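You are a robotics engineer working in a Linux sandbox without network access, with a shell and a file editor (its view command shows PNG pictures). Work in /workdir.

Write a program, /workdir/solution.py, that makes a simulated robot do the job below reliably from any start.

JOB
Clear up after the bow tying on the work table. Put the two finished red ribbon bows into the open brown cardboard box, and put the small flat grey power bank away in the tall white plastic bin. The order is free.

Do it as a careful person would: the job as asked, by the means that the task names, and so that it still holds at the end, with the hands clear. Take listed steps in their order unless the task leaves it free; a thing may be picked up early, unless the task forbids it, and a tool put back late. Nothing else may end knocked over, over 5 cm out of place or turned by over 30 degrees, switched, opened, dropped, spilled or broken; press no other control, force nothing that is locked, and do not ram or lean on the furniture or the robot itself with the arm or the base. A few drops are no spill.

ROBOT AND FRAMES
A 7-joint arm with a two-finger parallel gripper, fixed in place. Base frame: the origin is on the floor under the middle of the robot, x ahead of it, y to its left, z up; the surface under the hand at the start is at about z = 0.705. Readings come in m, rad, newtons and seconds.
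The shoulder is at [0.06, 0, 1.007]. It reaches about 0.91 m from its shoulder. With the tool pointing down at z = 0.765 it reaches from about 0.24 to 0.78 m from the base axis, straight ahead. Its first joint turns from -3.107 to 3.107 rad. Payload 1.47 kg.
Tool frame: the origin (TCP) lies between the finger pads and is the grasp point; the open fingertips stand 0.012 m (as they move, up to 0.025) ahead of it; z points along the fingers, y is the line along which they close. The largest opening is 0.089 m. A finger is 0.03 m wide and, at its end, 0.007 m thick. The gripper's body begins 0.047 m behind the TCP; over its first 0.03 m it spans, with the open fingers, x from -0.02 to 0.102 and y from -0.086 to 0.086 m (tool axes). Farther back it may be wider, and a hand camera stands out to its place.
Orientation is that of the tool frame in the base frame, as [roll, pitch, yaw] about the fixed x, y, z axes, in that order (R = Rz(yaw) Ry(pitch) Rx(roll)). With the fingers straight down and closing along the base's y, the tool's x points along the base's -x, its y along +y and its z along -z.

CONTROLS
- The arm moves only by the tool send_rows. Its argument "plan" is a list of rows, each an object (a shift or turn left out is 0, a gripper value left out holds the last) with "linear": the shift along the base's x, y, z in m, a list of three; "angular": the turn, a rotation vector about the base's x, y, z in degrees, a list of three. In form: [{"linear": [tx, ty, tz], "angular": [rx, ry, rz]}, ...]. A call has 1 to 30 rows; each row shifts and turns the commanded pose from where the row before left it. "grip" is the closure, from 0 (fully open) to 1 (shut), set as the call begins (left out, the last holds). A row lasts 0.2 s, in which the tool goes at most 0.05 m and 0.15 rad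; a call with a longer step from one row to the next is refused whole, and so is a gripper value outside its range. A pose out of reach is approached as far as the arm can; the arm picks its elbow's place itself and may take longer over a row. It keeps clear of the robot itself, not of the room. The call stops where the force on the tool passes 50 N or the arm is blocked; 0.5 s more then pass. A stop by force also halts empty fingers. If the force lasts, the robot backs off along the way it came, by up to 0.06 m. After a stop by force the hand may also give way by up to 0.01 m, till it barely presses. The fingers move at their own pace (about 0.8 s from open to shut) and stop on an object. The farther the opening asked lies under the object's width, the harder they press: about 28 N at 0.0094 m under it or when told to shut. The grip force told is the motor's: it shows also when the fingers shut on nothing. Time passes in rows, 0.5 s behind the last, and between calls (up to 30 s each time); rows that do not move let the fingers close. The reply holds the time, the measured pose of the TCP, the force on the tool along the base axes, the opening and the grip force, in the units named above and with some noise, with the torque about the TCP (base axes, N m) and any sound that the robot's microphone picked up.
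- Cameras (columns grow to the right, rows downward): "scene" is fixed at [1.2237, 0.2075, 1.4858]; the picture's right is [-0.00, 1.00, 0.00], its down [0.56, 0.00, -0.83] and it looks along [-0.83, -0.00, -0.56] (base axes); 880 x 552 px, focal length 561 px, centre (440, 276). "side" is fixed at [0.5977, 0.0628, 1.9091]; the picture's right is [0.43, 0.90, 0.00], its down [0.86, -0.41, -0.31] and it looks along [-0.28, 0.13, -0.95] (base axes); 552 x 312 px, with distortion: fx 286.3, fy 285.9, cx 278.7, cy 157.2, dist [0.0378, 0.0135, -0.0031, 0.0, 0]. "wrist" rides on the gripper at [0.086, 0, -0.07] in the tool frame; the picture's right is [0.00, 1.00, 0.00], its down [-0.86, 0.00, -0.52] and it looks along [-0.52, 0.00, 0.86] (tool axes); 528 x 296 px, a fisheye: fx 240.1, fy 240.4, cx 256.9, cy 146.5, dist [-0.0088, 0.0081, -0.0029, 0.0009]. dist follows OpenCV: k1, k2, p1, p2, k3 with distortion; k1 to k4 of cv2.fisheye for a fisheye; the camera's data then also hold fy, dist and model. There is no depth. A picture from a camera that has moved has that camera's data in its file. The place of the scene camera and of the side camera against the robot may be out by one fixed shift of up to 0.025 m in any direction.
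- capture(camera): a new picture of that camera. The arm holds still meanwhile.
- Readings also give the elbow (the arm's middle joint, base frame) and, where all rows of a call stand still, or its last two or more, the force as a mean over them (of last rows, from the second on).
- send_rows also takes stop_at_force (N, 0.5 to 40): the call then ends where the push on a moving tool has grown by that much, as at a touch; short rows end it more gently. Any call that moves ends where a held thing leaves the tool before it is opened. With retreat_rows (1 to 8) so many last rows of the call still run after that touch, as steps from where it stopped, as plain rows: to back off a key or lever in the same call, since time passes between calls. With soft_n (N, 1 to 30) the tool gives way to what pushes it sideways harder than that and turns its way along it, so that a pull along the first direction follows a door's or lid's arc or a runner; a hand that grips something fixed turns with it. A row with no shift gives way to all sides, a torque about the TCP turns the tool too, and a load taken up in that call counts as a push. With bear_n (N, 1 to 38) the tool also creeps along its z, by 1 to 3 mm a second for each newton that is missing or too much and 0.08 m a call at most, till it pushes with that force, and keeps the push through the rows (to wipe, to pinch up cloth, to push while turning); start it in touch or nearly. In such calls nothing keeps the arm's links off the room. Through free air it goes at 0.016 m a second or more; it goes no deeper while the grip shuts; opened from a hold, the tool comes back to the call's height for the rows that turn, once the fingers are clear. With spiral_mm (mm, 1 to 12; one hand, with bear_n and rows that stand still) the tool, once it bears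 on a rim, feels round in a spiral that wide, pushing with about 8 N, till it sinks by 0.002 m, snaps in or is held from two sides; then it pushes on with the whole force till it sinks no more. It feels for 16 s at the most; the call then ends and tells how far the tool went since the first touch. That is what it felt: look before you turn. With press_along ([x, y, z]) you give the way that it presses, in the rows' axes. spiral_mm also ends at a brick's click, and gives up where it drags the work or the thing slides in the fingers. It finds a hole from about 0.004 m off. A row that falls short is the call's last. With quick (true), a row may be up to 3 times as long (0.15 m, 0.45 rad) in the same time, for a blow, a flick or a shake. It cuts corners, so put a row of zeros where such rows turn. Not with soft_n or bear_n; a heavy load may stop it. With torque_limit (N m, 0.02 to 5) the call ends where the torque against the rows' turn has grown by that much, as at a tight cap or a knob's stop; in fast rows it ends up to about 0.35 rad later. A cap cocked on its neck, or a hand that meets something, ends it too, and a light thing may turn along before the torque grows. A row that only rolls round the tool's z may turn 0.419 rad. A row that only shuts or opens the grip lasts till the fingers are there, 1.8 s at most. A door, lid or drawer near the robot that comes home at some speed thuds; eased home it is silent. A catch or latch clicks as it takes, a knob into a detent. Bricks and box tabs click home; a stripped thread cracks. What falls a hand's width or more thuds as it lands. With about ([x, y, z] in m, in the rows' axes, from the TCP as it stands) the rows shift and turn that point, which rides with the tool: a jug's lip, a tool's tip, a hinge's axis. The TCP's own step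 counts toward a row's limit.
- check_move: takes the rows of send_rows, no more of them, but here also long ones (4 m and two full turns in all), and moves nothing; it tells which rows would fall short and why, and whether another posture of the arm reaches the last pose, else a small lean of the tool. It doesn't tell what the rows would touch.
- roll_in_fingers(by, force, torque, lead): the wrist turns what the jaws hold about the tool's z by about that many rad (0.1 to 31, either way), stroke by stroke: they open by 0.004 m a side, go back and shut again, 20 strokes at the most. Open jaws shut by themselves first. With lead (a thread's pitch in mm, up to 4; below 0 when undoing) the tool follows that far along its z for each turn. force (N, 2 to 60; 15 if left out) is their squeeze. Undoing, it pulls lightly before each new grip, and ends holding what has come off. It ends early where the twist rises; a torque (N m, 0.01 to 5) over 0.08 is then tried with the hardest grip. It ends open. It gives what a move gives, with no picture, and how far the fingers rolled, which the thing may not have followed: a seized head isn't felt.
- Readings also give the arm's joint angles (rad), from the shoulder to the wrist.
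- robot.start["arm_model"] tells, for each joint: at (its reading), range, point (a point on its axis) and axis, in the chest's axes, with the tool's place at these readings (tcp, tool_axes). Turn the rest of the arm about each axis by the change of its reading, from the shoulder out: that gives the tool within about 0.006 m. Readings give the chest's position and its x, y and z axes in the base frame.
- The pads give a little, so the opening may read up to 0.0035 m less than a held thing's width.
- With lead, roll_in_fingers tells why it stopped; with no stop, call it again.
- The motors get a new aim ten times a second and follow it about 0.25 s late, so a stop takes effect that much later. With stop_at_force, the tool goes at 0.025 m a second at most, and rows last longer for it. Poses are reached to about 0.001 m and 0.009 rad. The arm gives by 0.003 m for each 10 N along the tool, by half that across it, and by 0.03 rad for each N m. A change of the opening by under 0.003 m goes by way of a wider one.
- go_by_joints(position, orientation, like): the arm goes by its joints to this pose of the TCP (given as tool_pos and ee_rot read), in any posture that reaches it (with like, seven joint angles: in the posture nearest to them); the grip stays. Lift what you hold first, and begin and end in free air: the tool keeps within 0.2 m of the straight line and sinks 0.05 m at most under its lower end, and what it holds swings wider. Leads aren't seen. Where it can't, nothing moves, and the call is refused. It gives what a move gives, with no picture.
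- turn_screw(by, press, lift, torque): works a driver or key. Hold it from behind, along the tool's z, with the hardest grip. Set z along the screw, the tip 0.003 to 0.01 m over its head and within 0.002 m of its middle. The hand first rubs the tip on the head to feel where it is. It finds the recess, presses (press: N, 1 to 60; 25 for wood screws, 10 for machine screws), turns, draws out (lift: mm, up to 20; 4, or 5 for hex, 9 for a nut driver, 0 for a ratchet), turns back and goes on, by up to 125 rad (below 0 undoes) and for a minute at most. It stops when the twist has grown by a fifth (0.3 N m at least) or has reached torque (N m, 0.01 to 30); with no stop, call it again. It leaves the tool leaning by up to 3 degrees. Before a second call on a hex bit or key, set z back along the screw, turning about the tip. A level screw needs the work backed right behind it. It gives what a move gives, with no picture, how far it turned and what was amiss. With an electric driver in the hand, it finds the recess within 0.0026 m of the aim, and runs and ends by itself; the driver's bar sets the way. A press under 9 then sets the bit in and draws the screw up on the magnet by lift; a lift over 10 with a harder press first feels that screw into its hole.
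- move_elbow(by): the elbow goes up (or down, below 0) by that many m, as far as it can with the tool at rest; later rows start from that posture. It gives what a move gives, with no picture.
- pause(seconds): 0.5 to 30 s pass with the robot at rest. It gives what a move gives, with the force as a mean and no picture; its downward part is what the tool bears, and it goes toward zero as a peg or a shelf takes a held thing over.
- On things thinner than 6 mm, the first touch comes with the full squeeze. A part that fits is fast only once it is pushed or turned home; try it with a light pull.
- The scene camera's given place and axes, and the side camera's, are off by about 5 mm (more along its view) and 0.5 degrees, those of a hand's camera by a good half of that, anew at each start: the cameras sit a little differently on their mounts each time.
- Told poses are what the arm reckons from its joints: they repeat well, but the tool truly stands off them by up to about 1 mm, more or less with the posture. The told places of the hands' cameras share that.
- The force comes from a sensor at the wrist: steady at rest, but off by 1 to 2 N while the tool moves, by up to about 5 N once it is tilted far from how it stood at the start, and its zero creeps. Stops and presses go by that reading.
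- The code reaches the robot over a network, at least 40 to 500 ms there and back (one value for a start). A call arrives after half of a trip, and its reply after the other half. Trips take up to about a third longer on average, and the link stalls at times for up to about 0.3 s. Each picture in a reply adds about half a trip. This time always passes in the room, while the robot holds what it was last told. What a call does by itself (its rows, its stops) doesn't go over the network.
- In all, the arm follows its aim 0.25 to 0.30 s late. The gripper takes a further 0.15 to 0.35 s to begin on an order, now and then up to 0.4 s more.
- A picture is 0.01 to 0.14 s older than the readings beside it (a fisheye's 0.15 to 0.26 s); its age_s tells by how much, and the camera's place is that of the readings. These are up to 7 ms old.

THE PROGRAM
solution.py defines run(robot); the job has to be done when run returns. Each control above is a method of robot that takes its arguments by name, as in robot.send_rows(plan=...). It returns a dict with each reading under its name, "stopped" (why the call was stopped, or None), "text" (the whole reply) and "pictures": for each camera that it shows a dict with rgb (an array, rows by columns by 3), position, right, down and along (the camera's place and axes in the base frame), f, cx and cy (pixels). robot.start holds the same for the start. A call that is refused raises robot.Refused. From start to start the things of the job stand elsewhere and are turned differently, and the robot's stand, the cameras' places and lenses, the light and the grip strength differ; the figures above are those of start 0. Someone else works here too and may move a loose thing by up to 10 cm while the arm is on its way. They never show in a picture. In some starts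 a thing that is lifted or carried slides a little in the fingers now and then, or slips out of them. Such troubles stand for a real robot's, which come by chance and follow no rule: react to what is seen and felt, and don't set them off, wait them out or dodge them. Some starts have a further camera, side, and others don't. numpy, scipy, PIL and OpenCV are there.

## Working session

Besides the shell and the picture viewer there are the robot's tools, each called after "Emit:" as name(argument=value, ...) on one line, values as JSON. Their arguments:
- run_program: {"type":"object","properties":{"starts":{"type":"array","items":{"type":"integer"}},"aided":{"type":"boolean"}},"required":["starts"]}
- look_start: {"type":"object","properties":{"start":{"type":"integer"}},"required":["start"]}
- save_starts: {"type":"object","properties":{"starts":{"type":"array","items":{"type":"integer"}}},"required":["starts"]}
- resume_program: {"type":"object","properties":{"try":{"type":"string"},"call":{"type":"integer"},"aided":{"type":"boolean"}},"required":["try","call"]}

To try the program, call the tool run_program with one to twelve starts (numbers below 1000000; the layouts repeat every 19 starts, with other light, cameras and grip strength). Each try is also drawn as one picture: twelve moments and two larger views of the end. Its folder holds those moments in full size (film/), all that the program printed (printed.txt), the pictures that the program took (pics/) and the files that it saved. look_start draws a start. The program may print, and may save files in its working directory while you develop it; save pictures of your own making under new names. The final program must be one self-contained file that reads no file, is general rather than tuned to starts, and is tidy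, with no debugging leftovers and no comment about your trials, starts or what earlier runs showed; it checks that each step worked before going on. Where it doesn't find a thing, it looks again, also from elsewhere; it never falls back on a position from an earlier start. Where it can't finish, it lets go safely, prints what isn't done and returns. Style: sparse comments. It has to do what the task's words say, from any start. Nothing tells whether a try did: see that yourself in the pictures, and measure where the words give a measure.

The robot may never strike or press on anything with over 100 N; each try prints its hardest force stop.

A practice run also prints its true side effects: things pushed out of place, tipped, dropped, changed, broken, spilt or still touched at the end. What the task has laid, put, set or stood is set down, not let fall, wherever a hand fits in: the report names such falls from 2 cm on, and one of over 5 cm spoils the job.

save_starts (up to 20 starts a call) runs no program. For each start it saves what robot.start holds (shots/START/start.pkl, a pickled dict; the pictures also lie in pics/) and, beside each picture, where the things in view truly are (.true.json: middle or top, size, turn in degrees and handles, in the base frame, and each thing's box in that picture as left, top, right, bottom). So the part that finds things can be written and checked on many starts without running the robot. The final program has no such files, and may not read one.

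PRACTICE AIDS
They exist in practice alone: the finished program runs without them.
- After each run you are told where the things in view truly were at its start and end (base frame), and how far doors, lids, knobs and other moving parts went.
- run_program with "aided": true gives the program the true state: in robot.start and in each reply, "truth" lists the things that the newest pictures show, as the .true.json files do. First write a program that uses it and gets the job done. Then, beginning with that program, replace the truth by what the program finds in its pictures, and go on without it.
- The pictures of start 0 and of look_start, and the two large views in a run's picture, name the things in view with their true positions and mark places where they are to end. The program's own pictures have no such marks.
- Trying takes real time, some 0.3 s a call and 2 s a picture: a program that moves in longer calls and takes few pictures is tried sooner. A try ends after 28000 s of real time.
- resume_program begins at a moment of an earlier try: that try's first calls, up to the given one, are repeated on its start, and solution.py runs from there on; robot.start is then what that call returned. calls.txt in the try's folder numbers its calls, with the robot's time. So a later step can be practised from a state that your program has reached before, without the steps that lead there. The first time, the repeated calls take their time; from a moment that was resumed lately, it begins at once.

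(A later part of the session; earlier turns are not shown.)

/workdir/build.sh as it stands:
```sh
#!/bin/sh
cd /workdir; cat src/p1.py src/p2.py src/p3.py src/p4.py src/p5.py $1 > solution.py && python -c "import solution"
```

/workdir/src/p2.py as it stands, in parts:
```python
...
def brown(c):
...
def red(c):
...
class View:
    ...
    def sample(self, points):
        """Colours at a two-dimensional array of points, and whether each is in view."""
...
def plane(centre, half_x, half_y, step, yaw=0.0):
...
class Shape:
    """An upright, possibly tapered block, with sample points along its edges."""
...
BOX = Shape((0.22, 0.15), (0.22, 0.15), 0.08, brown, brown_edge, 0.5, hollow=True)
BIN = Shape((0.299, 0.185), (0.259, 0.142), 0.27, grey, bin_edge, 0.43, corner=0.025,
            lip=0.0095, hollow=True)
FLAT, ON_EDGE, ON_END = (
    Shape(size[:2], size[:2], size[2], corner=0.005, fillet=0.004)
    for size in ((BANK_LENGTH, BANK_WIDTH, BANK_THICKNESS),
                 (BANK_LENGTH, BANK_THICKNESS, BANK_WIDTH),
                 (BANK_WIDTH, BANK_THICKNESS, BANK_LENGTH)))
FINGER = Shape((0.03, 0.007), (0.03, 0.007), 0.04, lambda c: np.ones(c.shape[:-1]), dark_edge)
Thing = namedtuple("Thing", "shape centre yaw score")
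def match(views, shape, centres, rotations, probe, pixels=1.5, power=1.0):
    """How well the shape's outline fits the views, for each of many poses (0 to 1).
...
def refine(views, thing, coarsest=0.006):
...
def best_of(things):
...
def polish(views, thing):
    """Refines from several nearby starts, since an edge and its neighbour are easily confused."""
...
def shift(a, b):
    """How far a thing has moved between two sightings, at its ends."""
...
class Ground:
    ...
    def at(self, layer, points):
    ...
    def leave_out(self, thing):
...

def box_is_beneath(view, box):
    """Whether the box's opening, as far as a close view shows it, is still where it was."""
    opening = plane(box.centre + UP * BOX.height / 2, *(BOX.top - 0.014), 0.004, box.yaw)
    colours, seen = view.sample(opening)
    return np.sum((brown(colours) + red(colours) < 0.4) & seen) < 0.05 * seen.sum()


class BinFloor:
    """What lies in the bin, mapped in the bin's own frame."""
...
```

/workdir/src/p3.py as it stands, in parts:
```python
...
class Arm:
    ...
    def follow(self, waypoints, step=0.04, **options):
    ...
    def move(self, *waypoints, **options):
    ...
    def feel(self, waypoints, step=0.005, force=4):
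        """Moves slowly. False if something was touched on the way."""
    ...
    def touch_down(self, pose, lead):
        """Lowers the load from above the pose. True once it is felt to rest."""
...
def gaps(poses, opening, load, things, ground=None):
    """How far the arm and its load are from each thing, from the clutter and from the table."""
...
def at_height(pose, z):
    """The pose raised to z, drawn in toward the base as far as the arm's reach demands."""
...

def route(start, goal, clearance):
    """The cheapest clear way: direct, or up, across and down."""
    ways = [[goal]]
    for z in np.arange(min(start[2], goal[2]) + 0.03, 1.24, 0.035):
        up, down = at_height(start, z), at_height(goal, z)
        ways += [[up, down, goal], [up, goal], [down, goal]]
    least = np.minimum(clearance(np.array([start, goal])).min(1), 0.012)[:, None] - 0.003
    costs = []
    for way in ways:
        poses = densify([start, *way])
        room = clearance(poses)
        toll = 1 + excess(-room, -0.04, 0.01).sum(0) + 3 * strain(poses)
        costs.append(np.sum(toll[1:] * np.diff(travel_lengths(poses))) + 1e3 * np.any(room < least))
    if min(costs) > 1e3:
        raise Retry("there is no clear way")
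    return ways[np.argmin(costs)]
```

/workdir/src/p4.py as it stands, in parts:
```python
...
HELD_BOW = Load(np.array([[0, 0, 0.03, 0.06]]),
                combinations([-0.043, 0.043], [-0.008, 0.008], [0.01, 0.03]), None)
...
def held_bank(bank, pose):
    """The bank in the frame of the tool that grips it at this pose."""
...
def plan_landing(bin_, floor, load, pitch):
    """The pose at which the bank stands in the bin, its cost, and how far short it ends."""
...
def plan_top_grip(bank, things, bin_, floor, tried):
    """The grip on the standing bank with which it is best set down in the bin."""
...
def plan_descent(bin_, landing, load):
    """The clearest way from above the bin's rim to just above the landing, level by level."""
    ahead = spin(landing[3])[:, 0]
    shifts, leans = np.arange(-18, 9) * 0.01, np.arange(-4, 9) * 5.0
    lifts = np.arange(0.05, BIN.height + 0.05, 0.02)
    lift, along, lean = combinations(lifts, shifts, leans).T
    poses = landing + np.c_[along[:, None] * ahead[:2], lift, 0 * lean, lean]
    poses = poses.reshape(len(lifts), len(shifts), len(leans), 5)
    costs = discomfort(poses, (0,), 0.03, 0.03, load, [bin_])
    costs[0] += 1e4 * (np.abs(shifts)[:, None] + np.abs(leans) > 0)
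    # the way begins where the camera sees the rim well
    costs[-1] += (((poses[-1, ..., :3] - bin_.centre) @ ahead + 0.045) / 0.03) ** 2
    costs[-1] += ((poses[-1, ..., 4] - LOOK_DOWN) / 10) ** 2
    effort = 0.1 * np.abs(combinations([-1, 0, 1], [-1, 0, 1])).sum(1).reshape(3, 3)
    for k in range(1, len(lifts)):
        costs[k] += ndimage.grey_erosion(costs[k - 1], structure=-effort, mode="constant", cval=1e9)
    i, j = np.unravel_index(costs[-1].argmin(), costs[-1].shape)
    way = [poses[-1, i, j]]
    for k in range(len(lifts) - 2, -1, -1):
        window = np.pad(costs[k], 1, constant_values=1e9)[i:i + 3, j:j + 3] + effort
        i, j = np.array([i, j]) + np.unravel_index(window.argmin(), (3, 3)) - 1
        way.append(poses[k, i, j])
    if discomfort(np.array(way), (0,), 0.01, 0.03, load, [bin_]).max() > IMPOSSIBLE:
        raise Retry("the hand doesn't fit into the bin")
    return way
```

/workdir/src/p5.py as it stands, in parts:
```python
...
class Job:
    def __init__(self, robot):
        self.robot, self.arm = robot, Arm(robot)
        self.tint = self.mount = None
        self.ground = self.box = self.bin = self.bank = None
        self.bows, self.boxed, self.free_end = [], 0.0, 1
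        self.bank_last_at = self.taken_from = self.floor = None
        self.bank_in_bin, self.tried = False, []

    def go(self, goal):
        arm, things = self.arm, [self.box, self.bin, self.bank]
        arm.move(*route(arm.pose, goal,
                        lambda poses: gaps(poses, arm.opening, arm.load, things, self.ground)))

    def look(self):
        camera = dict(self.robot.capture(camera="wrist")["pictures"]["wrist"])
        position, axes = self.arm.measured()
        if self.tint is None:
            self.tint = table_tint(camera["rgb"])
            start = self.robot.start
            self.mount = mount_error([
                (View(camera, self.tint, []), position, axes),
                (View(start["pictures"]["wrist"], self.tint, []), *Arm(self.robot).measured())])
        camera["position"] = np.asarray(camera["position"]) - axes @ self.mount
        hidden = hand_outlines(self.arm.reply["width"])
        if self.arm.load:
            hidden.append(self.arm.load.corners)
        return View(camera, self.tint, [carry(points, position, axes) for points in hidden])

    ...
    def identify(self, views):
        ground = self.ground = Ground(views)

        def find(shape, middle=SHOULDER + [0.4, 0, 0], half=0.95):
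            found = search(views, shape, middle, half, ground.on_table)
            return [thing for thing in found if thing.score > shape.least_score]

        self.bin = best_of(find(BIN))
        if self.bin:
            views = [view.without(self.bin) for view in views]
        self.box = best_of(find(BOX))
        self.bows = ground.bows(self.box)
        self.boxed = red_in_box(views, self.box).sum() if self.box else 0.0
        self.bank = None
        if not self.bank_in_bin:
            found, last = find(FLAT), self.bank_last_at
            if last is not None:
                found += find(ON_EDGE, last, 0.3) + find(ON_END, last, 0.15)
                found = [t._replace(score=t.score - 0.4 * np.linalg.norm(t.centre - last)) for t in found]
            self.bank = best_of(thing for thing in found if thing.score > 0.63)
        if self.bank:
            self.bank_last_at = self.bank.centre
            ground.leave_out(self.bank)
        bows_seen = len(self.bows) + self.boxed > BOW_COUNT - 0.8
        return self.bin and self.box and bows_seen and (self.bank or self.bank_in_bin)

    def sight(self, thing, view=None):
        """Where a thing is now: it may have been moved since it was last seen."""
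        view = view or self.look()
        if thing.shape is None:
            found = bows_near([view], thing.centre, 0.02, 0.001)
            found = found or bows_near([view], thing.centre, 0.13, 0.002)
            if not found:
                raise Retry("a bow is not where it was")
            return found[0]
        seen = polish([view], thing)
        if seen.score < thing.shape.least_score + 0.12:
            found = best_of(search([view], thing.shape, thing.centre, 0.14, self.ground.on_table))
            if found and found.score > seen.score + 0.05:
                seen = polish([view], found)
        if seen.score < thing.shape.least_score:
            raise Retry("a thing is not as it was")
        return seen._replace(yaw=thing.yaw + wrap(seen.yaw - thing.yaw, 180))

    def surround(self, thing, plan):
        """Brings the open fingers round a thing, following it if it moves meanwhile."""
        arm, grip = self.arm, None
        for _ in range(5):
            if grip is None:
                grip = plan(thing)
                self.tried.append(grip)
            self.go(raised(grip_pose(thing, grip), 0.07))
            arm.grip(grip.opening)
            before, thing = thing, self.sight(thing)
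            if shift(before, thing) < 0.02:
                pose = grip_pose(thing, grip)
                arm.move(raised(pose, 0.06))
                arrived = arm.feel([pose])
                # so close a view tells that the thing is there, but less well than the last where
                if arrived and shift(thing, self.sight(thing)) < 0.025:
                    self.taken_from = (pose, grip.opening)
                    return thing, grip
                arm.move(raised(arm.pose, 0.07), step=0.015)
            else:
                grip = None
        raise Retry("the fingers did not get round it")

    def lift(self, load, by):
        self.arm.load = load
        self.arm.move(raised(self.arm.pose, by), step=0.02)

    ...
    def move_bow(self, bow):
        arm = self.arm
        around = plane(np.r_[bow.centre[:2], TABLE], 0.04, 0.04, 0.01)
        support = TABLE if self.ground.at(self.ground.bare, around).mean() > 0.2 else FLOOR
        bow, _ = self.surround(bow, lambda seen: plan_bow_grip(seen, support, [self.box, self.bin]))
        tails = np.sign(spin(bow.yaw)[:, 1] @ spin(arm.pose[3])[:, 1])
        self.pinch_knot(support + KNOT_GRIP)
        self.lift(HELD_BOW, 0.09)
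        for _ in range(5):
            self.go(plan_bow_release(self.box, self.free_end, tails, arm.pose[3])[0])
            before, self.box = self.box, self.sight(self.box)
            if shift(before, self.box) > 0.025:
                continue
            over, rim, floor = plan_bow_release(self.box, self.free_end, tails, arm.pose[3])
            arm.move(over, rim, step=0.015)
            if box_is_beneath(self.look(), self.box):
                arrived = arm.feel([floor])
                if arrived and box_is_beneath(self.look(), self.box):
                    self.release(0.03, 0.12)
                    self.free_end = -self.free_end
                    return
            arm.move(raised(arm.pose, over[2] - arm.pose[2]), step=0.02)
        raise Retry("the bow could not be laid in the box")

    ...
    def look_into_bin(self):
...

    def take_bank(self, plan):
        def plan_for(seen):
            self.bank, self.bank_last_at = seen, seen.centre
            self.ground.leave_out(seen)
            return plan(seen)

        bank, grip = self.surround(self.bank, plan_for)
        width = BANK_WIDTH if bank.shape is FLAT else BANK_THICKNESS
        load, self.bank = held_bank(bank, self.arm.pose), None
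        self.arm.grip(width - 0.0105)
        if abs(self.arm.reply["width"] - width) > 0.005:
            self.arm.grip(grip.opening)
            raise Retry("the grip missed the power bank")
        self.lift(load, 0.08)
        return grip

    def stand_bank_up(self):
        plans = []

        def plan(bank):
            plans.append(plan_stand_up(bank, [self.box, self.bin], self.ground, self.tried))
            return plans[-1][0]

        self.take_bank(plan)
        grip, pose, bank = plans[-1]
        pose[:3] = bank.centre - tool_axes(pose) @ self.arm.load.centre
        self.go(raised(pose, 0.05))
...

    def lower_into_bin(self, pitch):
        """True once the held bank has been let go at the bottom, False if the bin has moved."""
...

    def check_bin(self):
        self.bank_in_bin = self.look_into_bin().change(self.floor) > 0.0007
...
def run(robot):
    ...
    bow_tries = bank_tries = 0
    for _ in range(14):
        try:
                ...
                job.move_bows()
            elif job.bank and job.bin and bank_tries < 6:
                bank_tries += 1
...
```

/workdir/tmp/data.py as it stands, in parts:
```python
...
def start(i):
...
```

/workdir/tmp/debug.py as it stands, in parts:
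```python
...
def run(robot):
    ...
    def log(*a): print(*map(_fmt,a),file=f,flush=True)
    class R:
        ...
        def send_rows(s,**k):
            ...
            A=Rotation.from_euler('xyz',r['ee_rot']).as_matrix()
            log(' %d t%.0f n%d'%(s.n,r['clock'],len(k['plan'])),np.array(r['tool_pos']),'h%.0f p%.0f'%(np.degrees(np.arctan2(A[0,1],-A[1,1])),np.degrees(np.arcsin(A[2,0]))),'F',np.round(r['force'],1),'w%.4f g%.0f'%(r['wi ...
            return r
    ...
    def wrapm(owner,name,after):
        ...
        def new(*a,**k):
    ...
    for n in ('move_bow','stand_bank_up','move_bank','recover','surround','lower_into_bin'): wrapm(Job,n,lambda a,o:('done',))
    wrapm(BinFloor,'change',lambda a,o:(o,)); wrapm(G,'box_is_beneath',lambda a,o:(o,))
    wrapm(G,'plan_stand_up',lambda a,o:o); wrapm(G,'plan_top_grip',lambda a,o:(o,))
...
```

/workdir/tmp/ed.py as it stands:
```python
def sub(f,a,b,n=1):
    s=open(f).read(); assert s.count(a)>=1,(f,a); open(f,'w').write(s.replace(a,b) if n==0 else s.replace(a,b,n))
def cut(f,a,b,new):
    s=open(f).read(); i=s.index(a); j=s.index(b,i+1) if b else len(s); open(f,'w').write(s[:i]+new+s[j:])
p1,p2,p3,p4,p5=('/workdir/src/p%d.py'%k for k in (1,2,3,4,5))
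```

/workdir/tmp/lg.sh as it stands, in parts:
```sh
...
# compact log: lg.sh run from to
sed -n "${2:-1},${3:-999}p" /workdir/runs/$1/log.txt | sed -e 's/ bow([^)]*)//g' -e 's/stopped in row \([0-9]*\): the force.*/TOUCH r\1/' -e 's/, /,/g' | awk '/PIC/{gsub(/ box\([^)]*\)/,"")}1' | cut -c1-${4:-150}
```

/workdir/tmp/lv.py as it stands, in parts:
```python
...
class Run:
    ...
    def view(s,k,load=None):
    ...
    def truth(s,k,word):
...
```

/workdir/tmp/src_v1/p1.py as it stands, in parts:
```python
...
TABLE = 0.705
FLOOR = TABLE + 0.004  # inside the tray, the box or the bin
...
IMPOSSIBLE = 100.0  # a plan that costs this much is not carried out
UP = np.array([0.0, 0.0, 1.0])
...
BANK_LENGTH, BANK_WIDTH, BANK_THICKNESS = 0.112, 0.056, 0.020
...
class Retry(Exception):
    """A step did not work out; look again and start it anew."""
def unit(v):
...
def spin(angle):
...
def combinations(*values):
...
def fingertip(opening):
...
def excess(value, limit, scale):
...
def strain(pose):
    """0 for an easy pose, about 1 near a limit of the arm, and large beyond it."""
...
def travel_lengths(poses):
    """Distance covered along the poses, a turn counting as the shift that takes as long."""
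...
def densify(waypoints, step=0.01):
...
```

```bash
cd /workdir && grep -n "PIC 19" runs/018_start44/log.txt | cut -c1-20; awk '/PIC 18/{f=1} f{print} /PIC 22/{exit}' runs/018_start44/log.txt | sed -e 's/ bow([^)]*)//g' -e 's/, /,/g' | cut -c1-190; cat runs/018_start44/printed.txt | tail
```

```text
110: 82 PIC 19 bow(0
 72 PIC 18 box(0.432 0.057 0.745 y179.0 t0) bank(0.353 0.272 0.715 y165.0 t0) bin(0.353 0.496 0.840 y3.0 t0)
sight FLAT(0.350 0.273 165 s0.88) shift 0.003862
surround done
 73 t176 n1 [0.33,0.278,0.732] h-15 p35 F [-1.6,0.5,1.7] w0.0560 g28 q [-52,-39,118,153,-12,4,99]  
 74 t179 n9 [0.329,0.278,0.813] h-15 p35 F [-0.8,0.7,-2.9] w0.0560 g28 q [-28,-30,91,155,-15,18,93]  
 75 t183 n18 [0.369,0.277,0.836] h15 p-55 F [0.5,-0.8,-2.0] w0.0560 g28 q [-1,54,47,85,-9,104,36]  
 76 t186 n7 [0.369,0.277,0.806] h15 p-55 F [0.5,-0.9,-2.0] w0.0560 g28 q [0,56,45,86,-11,101,35]  
 77 t190 n30 [0.369,0.276,0.786] h15 p-55 F [0.6,-0.8,0.3] w0.0560 g28 q [1,58,44,85,-11,100,35] stopped in row 16: the force on the tool changed by as much as was asked; the commanded pose 
 78 t191 n1 [0.369,0.276,0.786] h15 p-55 F [0.6,-0.7,0.1] w0.0805 g0 q [1,58,44,85,-11,100,35]  
 79 t194 n10 [0.369,0.277,0.867] h15 p-55 F [0.5,-0.9,-0.2] w0.0805 g0 q [-1,50,47,85,-6,107,36]  
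stand_bank_up done
plan_top_grip Grip(0 12 -0.003 0.808 0.05)
 80 t201 n27 [0.353,0.27,0.878] h105 p12 F [-0.3,-0.6,-0.8] w0.0805 g0 q [-63,41,103,142,-40,50,-36]  
 81 t203 n1 [0.353,0.27,0.878] h105 p12 F [-0.3,-0.3,-0.9] w0.0504 g0 q [-63,41,103,142,-40,50,-36]  
 82 PIC 19 box(0.432 0.057 0.745 y179.0 t0) bank(0.353 0.272 0.761 y-165.0 t90) bin(0.353 0.496 0.840 y3.0 t0)
sight END(0.352 0.274 105 s0.77) shift 0.002272
 83 t206 n5 [0.353,0.271,0.869] h105 p12 F [-0.1,-0.4,-0.7] w0.0504 g0 q [-61,41,100,142,-41,48,-37]  
 84 t209 n13 [0.353,0.271,0.808] h105 p12 F [0.2,-0.3,-0.7] w0.0504 g0 q [-51,38,85,144,-46,37,-35]  
 85 PIC 20 box(0.432 0.057 0.745 y179.0 t0) bank(0.353 0.272 0.761 y-165.0 t90) bin(0.353 0.496 0.840 y3.0 t0)
sight END(0.353 0.271 106 s0.76) shift 0.003329
surround done
 86 t212 n1 [0.353,0.271,0.809] h105 p12 F [0.2,-0.3,-0.5] w0.0200 g26 q [-51,38,85,144,-46,38,-35]  
 87 t215 n9 [0.353,0.272,0.889] h105 p12 F [-0.2,-0.5,-0.7] w0.0101 g0 q [-63,41,105,141,-39,52,-37] stopped in row 9: the held thing left the tool; the commanded pose is now the measured on
RETRY in move_bank it slipped out of the fingers
 88 t218 n10 [0.352,0.272,0.969] h105 p12 F [0.0,-0.4,-0.7] w0.0101 g0 q [-67,45,117,134,-33,65,-37]  
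recover done
 89 t220 n1 [0.352,0.272,0.969] h105 p12 F [-0.3,-0.5,-0.9] w0.0887 g0 q [-67,45,117,134,-33,65,-37]  
 90 t225 n20 [0.438,0.033,1.2] h5 p31 F [-0.9,0.6,-1.2] w0.0887 g0 q [-121,50,152,122,-37,76,30]  
 91 PIC 21 box(0.432 0.038 0.745 y-177.0 t0) bank(0.357 0.220 0.733 y-77.0 t90) bin(0.353 0.496 0.840 y3.0 t0)
 92 t229 n15 [0.325,0.424,1.18] h58 p31 F [-0.2,0.1,-0.9] w0.0887 g0 q [-84,21,149,112,-17,56,12]  
 93 PIC 22 box(0.432 0.038 0.745 y-177.0 t0) bank(0.357 0.220 0.733 y-77.0 t90) bin(0.353 0.496 0.840 y3.0 t0)
Looking again: it slipped out of the fingers
Looking again: the bin kept moving
Looking again: the bin kept moving
Looking again: it slipped out of the fingers
Looking again: it slipped out of the fingers
Not done: the power bank is not in the bin
```

```bash
cd /workdir/tmp && cat > t17.py <<'E'
from lv import *
import glob,re,os
from multiprocessing import Pool
def toolpose(R,k):
    r=R.L[k]['reply']; return np.array(r['tool_pos']),Rotation.from_euler('xyz',r['ee_rot']).as_matrix()
def one(d):
    out=[]
    n=os.path.basename(d); R=Run(n); txt=open(d+'/log.txt').read().split('\n'); last=None; good=None; cnt=0
    for i,l in enumerate(txt):
        m=re.match(r'sight (END|BIN)\((\S+) (\S+) (\S+)',l)
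        if not m: continue
        k=int(txt[i-1].split()[2])
        if m[1]=='END':
            p,a=toolpose(R,k); h=np.degrees(np.arctan2(a[0,1],-a[1,1])); pose=np.r_[p,h,np.degrees(np.arcsin(a[2,0]))]
            load=held_bank(Thing(ON_END,np.array([float(m[2]),float(m[3]),.761]),float(m[4]),1),pose); continue
        t=Thing(BIN,np.array([float(m[2]),float(m[3]),.84]),float(m[4]),1)
        if R.L[k]['reply']['width']>.025: good=t; continue
        cnt+=1
        if cnt>4: break
        v=R.view(k,load); p,a=toolpose(R,k); tr=R.truth(k,'bin')[0]
        ahead=unit(a[:,0]*[1,1,0])
        stay=refine([v],good,.003); best=polish([v],good)
        negs=[refine([v],good._replace(centre=good.centre+r*ahead),.003) for r in(-.03,.03)]+[refine([v],good._replace(centre=good.centre+r*np.cross(UP,ahead)),.003) for r in(-.02,.02)]
        out.append('%s %d al%.3f z%.2f p%.0f gooderr %.3f | stay s%.2f d%.3f | best s%.2f d%.3f | neg %s'%(n[4:],k,(p-good.centre)@ahead,p[2],np.degrees(np.arcsin(a[2,0])),np.linalg.norm(good.centre[:2]-tr['centre'][:2]),stay.score,shift(stay,good),best.score,shift(best,good),' '.join('%.2f/%.3f'%(x.score,shift(x,good)) for x in negs)))
    return out
if __name__=='__main__':
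    with Pool(6) as P:
        for o in P.map(one,sorted(glob.glob('/workdir/runs/018*'))+['/workdir/runs/017_start38']): print('\n'.join(o))
E
python t17.py; nproc
```

```text
start39 19 al-0.043 z1.12 p32 gooderr 0.001 | stay s0.66 d0.004 | best s0.67 d0.004 | neg 0.60/0.030 0.62/0.040 0.29/0.028 0.42/0.017
start39 20 al-0.043 z1.06 p22 gooderr 0.001 | stay s0.59 d0.003 | best s0.63 d0.009 | neg 0.59/0.029 0.56/0.032 0.41/0.009 0.37/0.019
start40 19 al-0.043 z1.12 p32 gooderr 0.001 | stay s0.69 d0.001 | best s0.69 d0.001 | neg 0.59/0.036 0.66/0.027 0.19/0.023 0.32/0.020
start40 20 al-0.043 z1.06 p17 gooderr 0.001 | stay s0.63 d0.001 | best s0.70 d0.018 | neg 0.67/0.025 0.56/0.029 0.36/0.009 0.63/0.001
start40 21 al-0.061 z1.12 p32 gooderr 0.001 | stay s0.70 d0.006 | best s0.70 d0.006 | neg 0.58/0.032 0.66/0.026 0.18/0.018 0.67/0.002
start40 22 al-0.037 z1.12 p32 gooderr 0.001 | stay s0.68 d0.002 | best s0.69 d0.003 | neg 0.60/0.026 0.65/0.039 0.20/0.023 0.28/0.019

start42 82 al-0.049 z1.12 p32 gooderr 0.002 | stay s0.60 d0.004 | best s0.60 d0.004 | neg 0.54/0.029 0.54/0.030 0.30/0.025 0.38/0.022
start42 83 al-0.049 z1.07 p17 gooderr 0.002 | stay s0.50 d0.005 | best s0.56 d0.008 | neg 0.51/0.036 0.41/0.031 0.26/0.017 0.26/0.018
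start42 84 al-0.074 z1.13 p32 gooderr 0.002 | stay s0.58 d0.003 | best s0.59 d0.003 | neg 0.55/0.032 0.59/0.034 0.24/0.022 0.33/0.023
start42 85 al-0.087 z1.13 p32 gooderr 0.002 | stay s0.55 d0.002 | best s0.58 d0.008 | neg 0.53/0.040 0.59/0.029 0.21/0.025 0.30/0.022
start43 19 al-0.039 z1.12 p32 gooderr 0.001 | stay s0.64 d0.003 | best s0.64 d0.003 | neg 0.64/0.042 0.51/0.030 0.44/0.009 0.46/0.030
start43 20 al-0.039 z1.06 p17 gooderr 0.001 | stay s0.62 d0.002 | best s0.63 d0.011 | neg 0.60/0.029 0.53/0.033 0.49/0.010 0.37/0.016
start44 30 al-0.043 z1.13 p28 gooderr 0.001 | stay s0.66 d0.006 | best s0.67 d0.004 | neg 0.58/0.038 0.68/0.028 0.17/0.022 0.18/0.021
start44 31 al-0.029 z1.13 p28 gooderr 0.001 | stay s0.66 d0.005 | best s0.66 d0.005 | neg 0.57/0.035 0.62/0.036 0.38/0.012 0.19/0.030
start44 32 al-0.039 z1.13 p28 gooderr 0.001 | stay s0.66 d0.005 | best s0.69 d0.025 | neg 0.58/0.031 0.69/0.025 0.49/0.016 0.37/0.013
start44 33 al-0.021 z1.13 p28 gooderr 0.001 | stay s0.66 d0.004 | best s0.66 d0.004 | neg 0.60/0.036 0.62/0.043 0.19/0.031 0.66/0.004
start45 19 al-0.037 z1.12 p32 gooderr 0.001 | stay s0.60 d0.003 | best s0.61 d0.003 | neg 0.60/0.039 0.47/0.028 0.34/0.030 0.41/0.026
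start45 20 al-0.037 z1.06 p17 gooderr 0.001 | stay s0.53 d0.003 | best s0.52 d0.007 | neg 0.51/0.031 0.45/0.033 0.50/0.015 0.52/0.006
start46 19 al-0.038 z1.12 p32 gooderr 0.001 | stay s0.66 d0.002 | best s0.67 d0.002 | neg 0.64/0.034 0.55/0.031 0.25/0.021 0.41/0.028
start46 20 al-0.038 z1.06 p17 gooderr 0.001 | stay s0.59 d0.003 | best s0.61 d0.009 | neg 0.59/0.029 0.51/0.033 0.40/0.010 0.45/0.017
start46 21 al-0.053 z1.12 p32 gooderr 0.001 | stay s0.65 d0.002 | best s0.65 d0.002 | neg 0.62/0.033 0.62/0.025 0.24/0.023 0.41/0.025
start46 22 al-0.038 z1.12 p32 gooderr 0.001 | stay s0.66 d0.002 | best s0.66 d0.002 | neg 0.65/0.038 0.55/0.030 0.31/0.027 0.39/0.027
start47 20 al-0.042 z1.12 p32 gooderr 0.003 | stay s0.65 d0.004 | best s0.65 d0.004 | neg 0.61/0.032 0.57/0.043 0.21/0.020 0.49/0.025
start47 21 al-0.042 z1.06 p17 gooderr 0.003 | stay s0.57 d0.005 | best s0.61 d0.009 | neg 0.58/0.034 0.53/0.028 0.44/0.015 0.50/0.016
start48 20 al-0.038 z1.12 p32 gooderr 0.003 | stay s0.57 d0.004 | best s0.57 d0.004 | neg 0.47/0.035 0.53/0.042 0.25/0.030 0.32/0.024
start48 21 al-0.038 z1.06 p17 gooderr 0.003 | stay s0.45 d0.008 | best s0.47 d0.021 | neg 0.38/0.033 0.41/0.031 0.20/0.024 0.46/0.008
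start48 22 al-0.053 z1.12 p32 gooderr 0.003 | stay s0.57 d0.007 | best s0.57 d0.007 | neg 0.47/0.033 0.50/0.031 0.41/0.011 0.29/0.021
start48 23 al-0.041 z1.12 p32 gooderr 0.003 | stay s0.55 d0.006 | best s0.56 d0.007 | neg 0.47/0.034 0.50/0.039 0.27/0.031 0.32/0.027
start49 19 al-0.042 z1.12 p32 gooderr 0.002 | stay s0.60 d0.001 | best s0.62 d0.002 | neg 0.52/0.031 0.52/0.043 0.24/0.023 0.29/0.025
start49 20 al-0.032 z1.06 p17 gooderr 0.002 | stay s0.48 d0.003 | best s0.50 d0.009 | neg 0.46/0.029 0.45/0.029 0.23/0.023 0.49/0.009

start38 24 al-0.043 z1.12 p32 gooderr 0.001 | stay s0.57 d0.002 | best s0.58 d0.002 | neg 0.53/0.035 0.49/0.041 0.29/0.026 0.44/0.023
start38 25 al-0.043 z1.06 p17 gooderr 0.001 | stay s0.57 d0.001 | best s0.59 d0.010 | neg 0.57/0.032 0.51/0.029 0.26/0.019 0.23/0.022
2
```

```bash
cd /workdir && python tmp/show.py 3 1 018_start44:{15,30,32} 018_start40:{14,19,20} 018_start48:{14,20,21}; grep -n -B1 "sight BIN" runs/018_start4[048]/log.txt | grep PIC | awk '{print $1,$4}' | tr '\n' ' ' | sed 's/runs.018_//g' | cut -c1-900
```

```text
start40/log.txt-68- 14 start40/log.txt-101- 19 start40/log.txt-104- 20 start40/log.txt-109- 21 start40/log.txt-113- 22 start40/log.txt-117- 23 start40/log.txt-120- 24 start40/log.txt-139- 27 start40/log.txt-154- 30 start40/log.txt-157- 31 start40/log.txt-162- 32 start40/log.txt-166- 33 start40/log.txt-170- 34 start40/log.txt-188- 37 start40/log.txt-219- 42 start40/log.txt-236- 45 start40/log.txt-239- 46 start40/log.txt-244- 47 start40/log.txt-248- 48 start40/log.txt-251- 49 start40/log.txt-256- 50 start40/log.txt-275- 53 start40/log.txt-306- 58 start40/log.txt-323- 61 start40/log.txt-326- 62 start40/log.txt-331- 63 start40/log.txt-335- 64 start40/log.txt-338- 65 start40/log.txt-343- 66 start44/log.txt-68- 14 start44/log.txt-130-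 23 start44/log.txt-181- 30 start44/log.txt-185- 31 start44/log.txt-189- 32 start44/log.txt-193- 33 start44/log.txt-211- 36 start44/log.txt-226- 39 start44/log.tx
```

View /workdir/tmp/a.png

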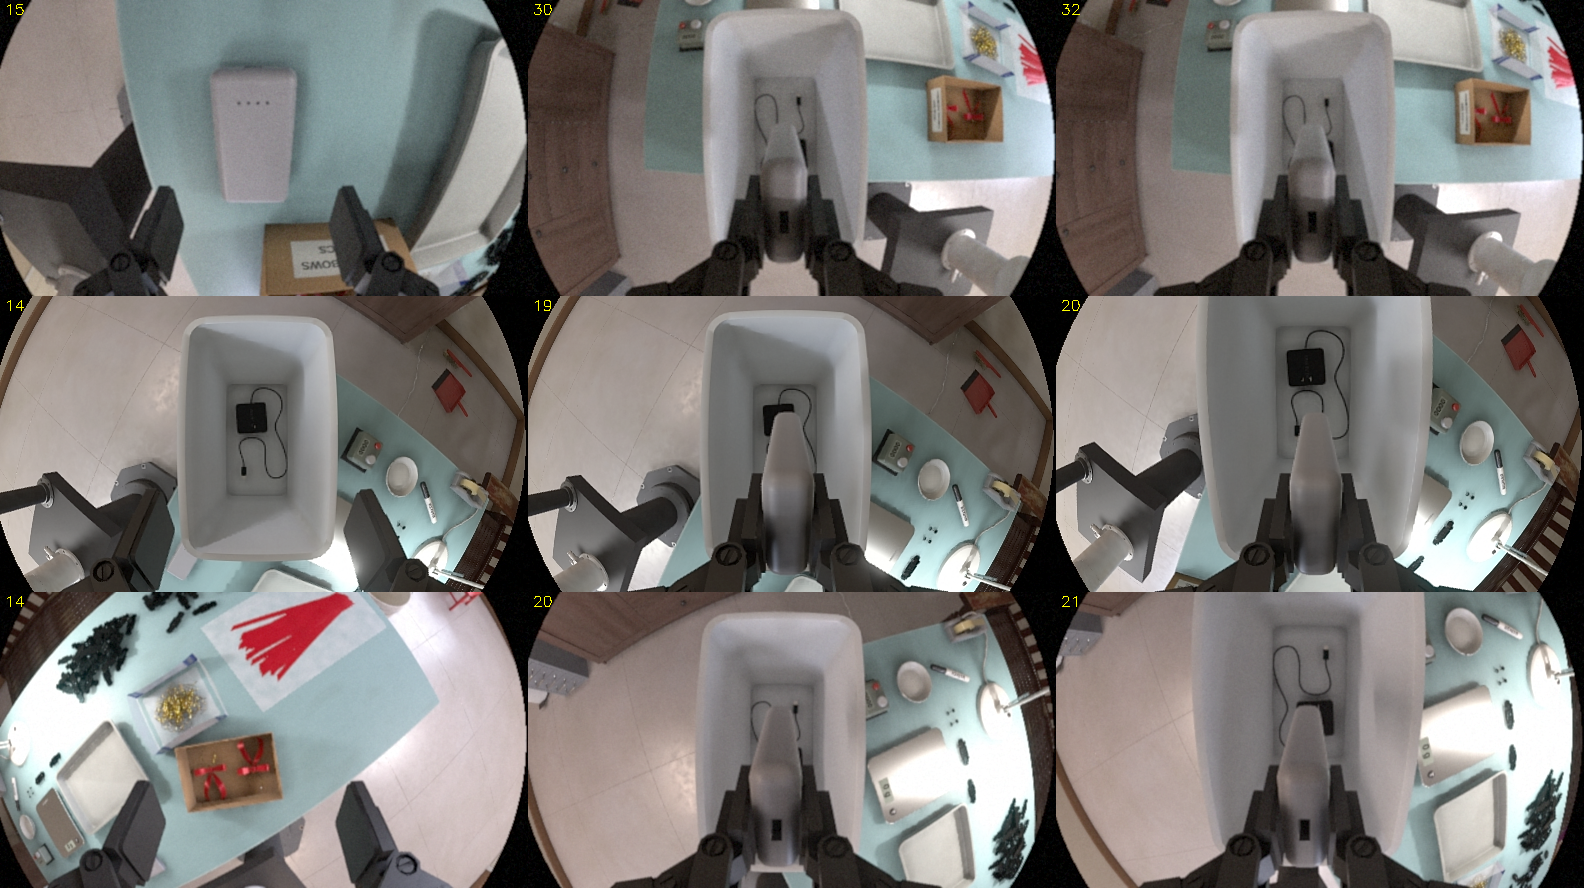

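```bash
cd /workdir/tmp && cat > t18.py <<'E'
from t17 import *
def marks(view,bin_,half):
    pts=plane(np.r_[bin_.centre[:2],FLOOR+.004],*half,.002,bin_.yaw)
    c,seen=view.sample(pts); light=c[...,0]
    dark=np.clip(ndimage.grey_closing(np.where(seen,light,-9),41)-light-.12,0,.4)
    dark=np.clip(np.median(light[seen])-light-.1,0,.5) if 0 else dark
    return ndimage.gaussian_filter(dark*seen,1.5),ndimage.binary_erosion(seen,iterations=2,border_value=1)
def marks(view,bin_,half):
    pts=plane(np.r_[bin_.centre[:2],FLOOR+.004],*half,.002,bin_.yaw)
    c,seen=view.sample(pts); light=c[...,0]
    return ndimage.gaussian_filter(light,1.5)-ndimage.gaussian_filter(light,6),ndimage.binary_erosion(seen,iterations=3,border_value=1)
def marks(view,bin_,half):
    pts=plane(np.r_[bin_.centre[:2],FLOOR+.004],*half,.002,bin_.yaw)
    c,seen=view.sample(pts); light=c[...,0]
    dark=np.minimum(ndimage.grey_closing(light,9)-light,.35)
    dark=np.maximum(dark,.35*(light<np.median(light[seen])-.6)) if seen.any() else dark
    return ndimage.gaussian_filter(dark,1.5),ndimage.binary_erosion(seen,iterations=3,border_value=1)
H=BinFloor.HALF-.004
def one(d):
    out=[]
    n=os.path.basename(d); R=Run(n); txt=open(d+'/log.txt').read().split('\n'); last=None; good=None; cnt=0
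    for i,l in enumerate(txt):
        m=re.match(r'sight (END|BIN)\((\S+) (\S+) (\S+)',l)
        if not m: continue
        k=int(txt[i-1].split()[2])
        if m[1]=='END':
            p,a=toolpose(R,k); h=np.degrees(np.arctan2(a[0,1],-a[1,1])); pose=np.r_[p,h,np.degrees(np.arcsin(a[2,0]))]
            load=held_bank(Thing(ON_END,np.array([float(m[2]),float(m[3]),.761]),float(m[4]),1),pose); continue
        t=Thing(BIN,np.array([float(m[2]),float(m[3]),.84]),float(m[4]),1)
        if R.L[k]['reply']['width']>.025: good=t; ref=marks(R.view(k),t,H)[0]; continue
        cnt+=1
        if cnt>2: break
        v=R.view(k,load); ax=spin(t.yaw)[:,0]; D=np.arange(-.11,.11,.002); sc=[]
        for dd in D:
            mm,seen=marks(v,t._replace(centre=t.centre+dd*ax),H)
            sc.append(np.corrcoef(ref[seen],mm[seen])[0,1] if seen.sum()>500 else 0)
        sc=np.array(sc); j=sc.argmax(); new=t._replace(centre=t.centre+D[j]*ax)
        out.append('%s %d rim shift %.3f -> %.3f along %.3f ncc %.2f rival %.2f'%(n[4:],k,shift(t,good),shift(new,good),(new.centre-good.centre)@ax,sc[j],sc[np.abs(D-D[j])>.012].max()))
    return out
if __name__=='__main__':
    with Pool(2) as P:
        for o in P.map(one,sorted(glob.glob('/workdir/runs/018*'))+['/workdir/runs/017_start38']): print('\n'.join(o))
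E
python t18.py
```

```text
start39 19 rim shift 0.002 -> 0.000 along 0.000 ncc 0.98 rival 0.27
start39 20 rim shift 0.007 -> 0.001 along -0.001 ncc 0.99 rival 0.82
start40 19 rim shift 0.000 -> 0.000 along 0.000 ncc 0.99 rival 0.42
start40 20 rim shift 0.018 -> 0.002 along -0.002 ncc 0.98 rival 0.74

start42 82 rim shift 0.004 -> 0.001 along -0.000 ncc 0.94 rival 0.30
start42 83 rim shift 0.028 -> 0.005 along -0.001 ncc 0.97 rival 0.72
start43 19 rim shift 0.003 -> 0.001 along 0.001 ncc 0.98 rival 0.56
start43 20 rim shift 0.001 -> 0.001 along -0.001 ncc 0.97 rival 0.56
start44 30 rim shift 0.011 -> 0.003 along -0.000 ncc 0.98 rival 0.64
start44 31 rim shift 0.005 -> 0.004 along -0.000 ncc 0.97 rival 0.57
start45 19 rim shift 0.003 -> 0.001 along -0.001 ncc 0.97 rival 0.61
start45 20 rim shift 0.001 -> 0.001 along 0.001 ncc 0.96 rival 0.67
start46 19 rim shift 0.001 -> 0.001 along -0.001 ncc 0.95 rival 0.50
start46 20 rim shift 0.015 -> 0.001 along 0.001 ncc 0.96 rival 0.61
start47 20 rim shift 0.005 -> 0.003 along -0.000 ncc 0.96 rival 0.39
start47 21 rim shift 0.008 -> 0.005 along -0.002 ncc 0.99 rival 0.75
start48 20 rim shift 0.005 -> 0.004 along -0.001 ncc 0.94 rival 0.75
start48 21 rim shift 0.018 -> 0.006 along 0.001 ncc 0.84 rival 0.56
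start49 19 rim shift 0.000 -> 0.000 along 0.000 ncc 0.99 rival 0.57
start49 20 rim shift 0.009 -> 0.004 along -0.000 ncc 0.92 rival 0.58

start38 24 rim shift 0.003 -> 0.001 along -0.001 ncc 0.99 rival 0.47
start38 25 rim shift 0.010 -> 0.006 along -0.003 ncc 0.93 rival 0.56
```

```bash
cd /workdir && cp -r src tmp/src_v2 && cd tmp && cat > e1.py <<'E'
from ed import *
# ---- perception
cut(p2,'def box_is_beneath',None,'''def table_in_box(view, box):
    """The share of the box's opening through which a close view shows something else."""
    opening = plane(box.centre + UP * BOX.height / 2, *(BOX.top - 0.014), 0.004, box.yaw)
    colours, seen = view.sample(opening)
    if not seen.any():
        return 1.0
    colours = colours[seen]
    bright = colours[:, 0] > np.percentile(colours[:, 0], 30) + 0.3
    return np.mean(bright & (brown(colours) + red(colours) < 0.4))


def correlation(a, b):
    if a.size < 200:
        return 0.0
    return float(unit(a.ravel() - a.mean()) @ unit(b.ravel() - b.mean()))


def sag(before, after, bank, lift):
    """How far the standing bank has slid down in the fingers between two views, a lift apart."""
    top = plane(bank.centre + UP * BANK_LENGTH / 2, *(ON_END.top + [0.004, -0.001]), 0.001, bank.yaw)
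    light = before.sample(top)[0][..., 0]
    return max(np.arange(0, 0.04, 0.001), key=lambda slide: correlation(
        light, after.sample(top + UP * (lift - slide))[0][..., 0]))


class BinFloor:
    """What lies in the bin, mapped in the bin's own frame."""

    STEP, HALF = 0.002, np.array([0.124, 0.066])

    def __init__(self, view, bin_):
        colours, seen = view.sample(plane(np.r_[bin_.centre[:2], FLOOR + 0.004], *self.HALF,
                                          self.STEP, bin_.yaw))
        light = colours[..., 0]
        self.seen = ndimage.binary_erosion(seen, iterations=3)
        self.light = light - np.median(light[seen] if seen.any() else light)
        self.lines = np.minimum(ndimage.grey_closing(light, 9) - light, 0.35)
        self.marks = ndimage.gaussian_filter(np.maximum(self.lines, 0.35 * (self.light < -0.6)), 1.5)

    def toll_at(self, spots):
        """The cost of standing the bank on these spots, for being near bulky or thin things."""
        footprint = np.round(np.array([BANK_WIDTH, BANK_THICKNESS]) / self.STEP).astype(int) - 1
        bulky, toll = ndimage.binary_opening(self.light < -0.6, iterations=4), 0.0
        for mask, margin, weight in ((bulky, 0.012, 60), (self.lines > 0.18, 0.006, 5)):
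            free = ndimage.distance_transform_edt(~mask) * self.STEP if mask.any() else mask + 1.0
            toll = toll + weight * excess(-ndimage.minimum_filter(free, footprint), -margin, margin)
        return toll[tuple(np.round((spots + self.HALF) / self.STEP).astype(int).T)]

    def find(self, view, bin_, along, across):
        """The place of the bin, among these shifts, at which the view shows the same contents."""
        places = []
        for offset in combinations(along, across, [0]) @ spin(bin_.yaw).T:
            place = bin_._replace(centre=bin_.centre + offset)
            other = BinFloor(view, place)
            places.append(place._replace(
                score=correlation(self.marks[other.seen], other.marks[other.seen])))
        return best_of(place for place in places if place.score > 0.75)

    def change(self, other):
        """The area that looks different in the other map, whichever way round that was made."""
        areas = []
        for light in (other.light, other.light[::-1, ::-1]):
            low, high = ndimage.minimum_filter(light, 7), ndimage.maximum_filter(light, 7)
            differs = (self.light > high + 0.06) | (self.light < low - 0.06)
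            areas.append(differs.sum() * self.STEP ** 2)
        return min(areas)
''')
sub(p2,'''FLAT, ON_EDGE, ON_END = (
    Shape(size[:2], size[:2], size[2], corner=0.005, fillet=0.004)
    for size in ((BANK_LENGTH, BANK_WIDTH, BANK_THICKNESS),
                 (BANK_LENGTH, BANK_THICKNESS, BANK_WIDTH),
                 (BANK_WIDTH, BANK_THICKNESS, BANK_LENGTH)))''','''FLAT, ON_EDGE, ON_END = (
    Shape((length, width), (length, width), height, least_score=score, corner=0.005, fillet=0.004)
    for length, width, height, score in ((BANK_LENGTH, BANK_WIDTH, BANK_THICKNESS, 0.58),
                                         (BANK_LENGTH, BANK_THICKNESS, BANK_WIDTH, 0.55),
                                         (BANK_WIDTH, BANK_THICKNESS, BANK_LENGTH, 0.42)))''')
# ---- route
cut(p3,'def route',None,'''def route(start, goal, clearance, risk):
    """The cheapest clear way: direct, or up, across and down."""
    ways = [[goal]]
    for z in np.arange(min(start[2], goal[2]) + 0.03, 1.24, 0.035):
        down = at_height(goal, z)
        ways.append([down, goal])
        for up in (at_height(start, z), at_height(np.r_[start[:3], goal[3:]], z)):
            ways += [[up, down, goal], [up, goal]]
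    least = np.minimum(clearance(np.array([start, goal])).min(1), 0.012)[:, None] - 0.003
    costs = []
    for way in ways:
        poses = densify([start, *way])
        room = clearance(poses)
        toll = 1 + excess(-room, -0.04, 0.01).sum(0) + 3 * strain(poses) + risk(poses)
        costs.append(np.sum(toll[1:] * np.diff(travel_lengths(poses))) + 1e3 * np.any(room < least))
    if min(costs) > 1e3:
        raise Retry("there is no clear way")
    return ways[np.argmin(costs)]
''')
# ---- job
cut(p5,'    def go(self','    def look(','''    def go(self, goal):
        arm, ground, things = self.arm, self.ground, [self.box, self.bin, self.bank]

        def clearance(poses):
            return gaps(poses, arm.opening, arm.load, things, ground)

        def risk(poses):
            """A load is carried over the table, not past its edge."""
            return excess(-ground.at(ground.inland, poses), -0.12, 0.03) if arm.load else 0

        arm.move(*route(arm.pose, goal, clearance, risk))

''')
sub(p5,'''            found, last = find(FLAT), self.bank_last_at
            if last is not None:
                found += find(ON_EDGE, last, 0.3) + find(ON_END, last, 0.15)
                found = [t._replace(score=t.score - 0.4 * np.linalg.norm(t.centre - last)) for t in found]
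            self.bank = best_of(thing for thing in found if thing.score > 0.63)
''','''            found, last = find(FLAT), self.bank_last_at
            if last is not None:
                found += find(ON_EDGE, last, 0.3) + find(ON_END, last, 0.15)
            self.bank = max((t for t in found if self.belief(t) > 0), key=self.belief, default=None)
''')
sub(p5,'''    def sight(self''','''    def belief(self, bank):
        """Above 0 for what is worth taking for the power bank."""
        misses = sum(shift(bank, other) < 0.03 for other in self.missed)
        far = 0 if self.bank_last_at is None else np.linalg.norm(bank.centre - self.bank_last_at)
        return (bank.score - bank.shape.least_score - 0.06 - 0.3 * far) / (1 + 3 * misses)

    def sight(self''')
sub(p5,'self.bank_in_bin, self.tried = False, []','self.bank_in_bin, self.tried, self.missed = False, [], []')
sub(p5,'''        for _ in range(5):
            self.go(plan_bow_release''','''        for tolerance in np.linspace(0.06, 0.14, 5):
            self.go(plan_bow_release''')
sub(p5,'if box_is_beneath(self.look(), self.box):','if table_in_box(self.look(), self.box) < tolerance:')
sub(p5,'if arrived and box_is_beneath(self.look(), self.box):','if arrived and table_in_box(self.look(), self.box) < tolerance:')
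cut(p5,'    def take_bank','    def stand_bank_up','''    def grip_bank(self, plan):
        def plan_for(seen):
            self.bank = seen
            self.ground.leave_out(seen)
            return plan(seen)

        self.missed.append(self.bank)
        bank, grip = self.surround(self.bank, plan_for)
        width = BANK_WIDTH if bank.shape is FLAT else BANK_THICKNESS
        load = held_bank(bank, self.arm.pose)
        self.arm.grip(width - 0.0105)
        if abs(self.arm.reply["width"] - width) > 0.005:
            self.arm.grip(grip.opening)
            raise Retry("the grip missed the power bank")
        self.missed.pop()
        self.arm.load, self.bank, self.bank_last_at = load, None, bank.centre
        return bank, grip

''')
sub(p5,'''        self.take_bank(plan)
        grip, pose, bank = plans[-1]
''','''        self.grip_bank(plan)
        self.lift(0.08)
        grip, pose, bank = plans[-1]
''')
sub(p5,'''    def lift(self, load, by):
        self.arm.load = load
''','''    def lift(self, by):
''')
sub(p5,'''        self.lift(HELD_BOW, 0.09)
''','''        arm.load = HELD_BOW
        self.lift(0.09)
''')
cut(p5,'    def lower_into_bin','    def check_bin','''    def take_bank_from_above(self):
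        arm = self.arm
        bank, grip = self.grip_bank(
            lambda seen: plan_top_grip(seen, [self.box, self.bin], self.bin, self.floor, self.tried))
        before, height = self.look(), arm.reply["tool_pos"][2]
        self.lift(0.08)
        lift = arm.reply["tool_pos"][2] - height
        slide = sag(before, self.look(), bank, lift)
        if TABLE + BANK_LENGTH - slide - (height - fingertip(BANK_THICKNESS)) < 0.012:
            raise Retry("the power bank slid to the fingertips")
        arm.load = held_bank(bank._replace(centre=bank.centre + UP * (lift - slide)), arm.pose)
        return grip

    def bin_has_moved(self):
        """Looks past the held bank. The rim tells the bin's sides, its contents how far along it is."""
        view, before, nearby = self.look(), self.bin, [-0.003, 0, 0.003]
        if self.floor.find(view, before, nearby, nearby):
            return False
        seen = self.sight(before, view)
        self.bin = self.floor.find(view, seen, np.arange(-0.11, 0.11, 0.003), [0]) or seen
        return shift(before, self.bin) > 0.01

    def lower_into_bin(self, pitch):
        """True once the held bank has been let go at the bottom, False if the bin has moved."""
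        arm = self.arm
        landing, cost, short = plan_landing(self.bin, self.floor, arm.load, pitch)
        if cost > IMPOSSIBLE:
            raise Retry("the bottom of the bin is out of reach")
        way = plan_descent(self.bin, landing, arm.load)
        self.go(way[0])
        if self.bin_has_moved():
            return False
        try:
            arm.move(*way[1:5], step=0.005, stop_at_force=6)
            if self.bin_has_moved():
                return False
            arm.move(*way[5:], step=0.005, stop_at_force=6)
            if short:
                arm.feel([landing])
            elif not arm.touch_down(landing, 0.02):
                raise Retry("the power bank did not come to rest in the bin")
            arm.load = None
            arm.grip(0.032)
            return True
        finally:
            arm.follow([pose for pose in way[::-1] if pose[2] > arm.pose[2]], step=0.012)

    def move_bank(self):
        self.floor = self.look_into_bin()
        for _ in range(2):
            if self.bank.shape is not ON_END:
                self.stand_bank_up()
        if self.bank.shape is not ON_END:
            raise Retry("the power bank has not been stood up")
        grip = self.take_bank_from_above()
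        if not any(self.lower_into_bin(grip.pitch) for _ in range(4)):
            raise Retry("the bin kept moving")
        self.check_bin()

''')
sub(p5,'for _ in range(14):','for _ in range(24):')
sub(p5,'bank_tries < 6','bank_tries < 12')
sub(p4,'lifts = np.arange(0.05, BIN.height + 0.05, 0.02)','lifts = np.arange(0.05, BIN.height + 0.07, 0.02)')
sub('debug.py',"wrapm(G,'box_is_beneath',lambda a,o:(o,))","wrapm(G,'table_in_box',lambda a,o:(o,)); wrapm(G,'sag',lambda a,o:(o,)); wrapm(BinFloor,'find',lambda a,o:(o,))")
sub('debug.py',"'q',np.degrees","'el%.2f'%r['elbow'][2],'q',np.degrees")
E
python e1.py && cd .. && ./build.sh tmp/debug.py && cat tmp/t5.py
```

```text
exec(open('tmp/t2.py').read().split("if __name__")[0])
exec(open('src/p4.py').read())
np.set_printoptions(precision=3,suppress=True,linewidth=200)
def setup(i):
    L,T=surv(i); tint=table_tint(L[0]['cam']['rgb']); V=[mk(e,tint) for e in L]; g=Ground(V[:2])
    th=lambda n,sh,off=0: Thing(sh,np.array(T[n][0]['centre']),T[n][0]['yaw']+off,1)
    box,bin_,bank=th('small packing box',BOX,90),th('white plastic bin',BIN),th('grey power bank',FLAT)
    g.leave_out(bank); bin_=polish(V[2:],bin_); return V,g,box,bin_,bank,BinFloor(V[2],bin_)
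if __name__=='__main__':
  for i in range(int(sys.argv[1]),int(sys.argv[2])):
    V,g,box,bin_,bank,floor=setup(i); t0=time.time()
    try:
        grip,down,st=plan_stand_up(bank,[box,bin_],g); p=grip_pose(bank,grip); load=held_bank(bank,p); t1=time.time()
        print(i,'grip h%.0f p%.0f'%(p[3],p[4]),(gaps(p,grip.opening,None,[box,bin_],g)*1e3).round(),'down',down,(gaps(down,grip.opening,load,[box,bin_],g)*1e3).round(),'roll %.0f %.0f'%(posture(p).roll,posture(down).roll),'%.1fs'%(t1-t0))
        tg=plan_top_grip(st,[box,bin_],bin_,floor); p2=grip_pose(st,tg); load=held_bank(st,p2); land,cost,short=plan_landing(bin_,floor,load,tg.pitch); way=np.array(plan_descent(bin_,land,load))
        print('    top h%.0f p%.0f'%(p2[3],p2[4]),'land',local(bin_,land[:3])[:2],land[2:],'cost %.1f short %.3f'%(cost,short),'gap %.0f %.0f'%(1e3*gaps(land,.03,load,[bin_])[0],1e3*gaps(way,.03,load,[bin_])[0].min()),'stretch %.3f'%posture(way).stretch.max(),'entry',local(bin_,way[0,:3])[0].round(3),way[0,4],'%.1fs'%(time.time()-t1))
    except Retry as e: print(i,'RETRY',e)
```

```bash
cd /workdir && grep -c "def sag" solution.py && sed -i -e 's/plan_stand_up(bank,\[box,bin_\],g)/plan_stand_up(bank,[box,bin_],g,[])/' -e 's/plan_top_grip(st,\[box,bin_\],bin_,floor)/plan_top_grip(st,[box,bin_],bin_,floor,[])/' tmp/t5.py && timeout 550 python tmp/t5.py 0 19 2>&1 | grep -v "^[0-9]* grip" | cut -c1-170
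```

```text
1
Traceback (most recent call last):
  File "/workdir/tmp/t5.py", line 11, in <module>
    V,g,box,bin_,bank,floor=setup(i); t0=time.time()
                            ~~~~~^^^
  File "/workdir/tmp/t5.py", line 5, in setup
    L,T=surv(i); tint=table_tint(L[0]['cam']['rgb']); V=[mk(e,tint) for e in L]; g=Ground(V[:2])
        ~~~~^^^
  File "<string>", line 8, in surv
IndexError: list index out of range
```

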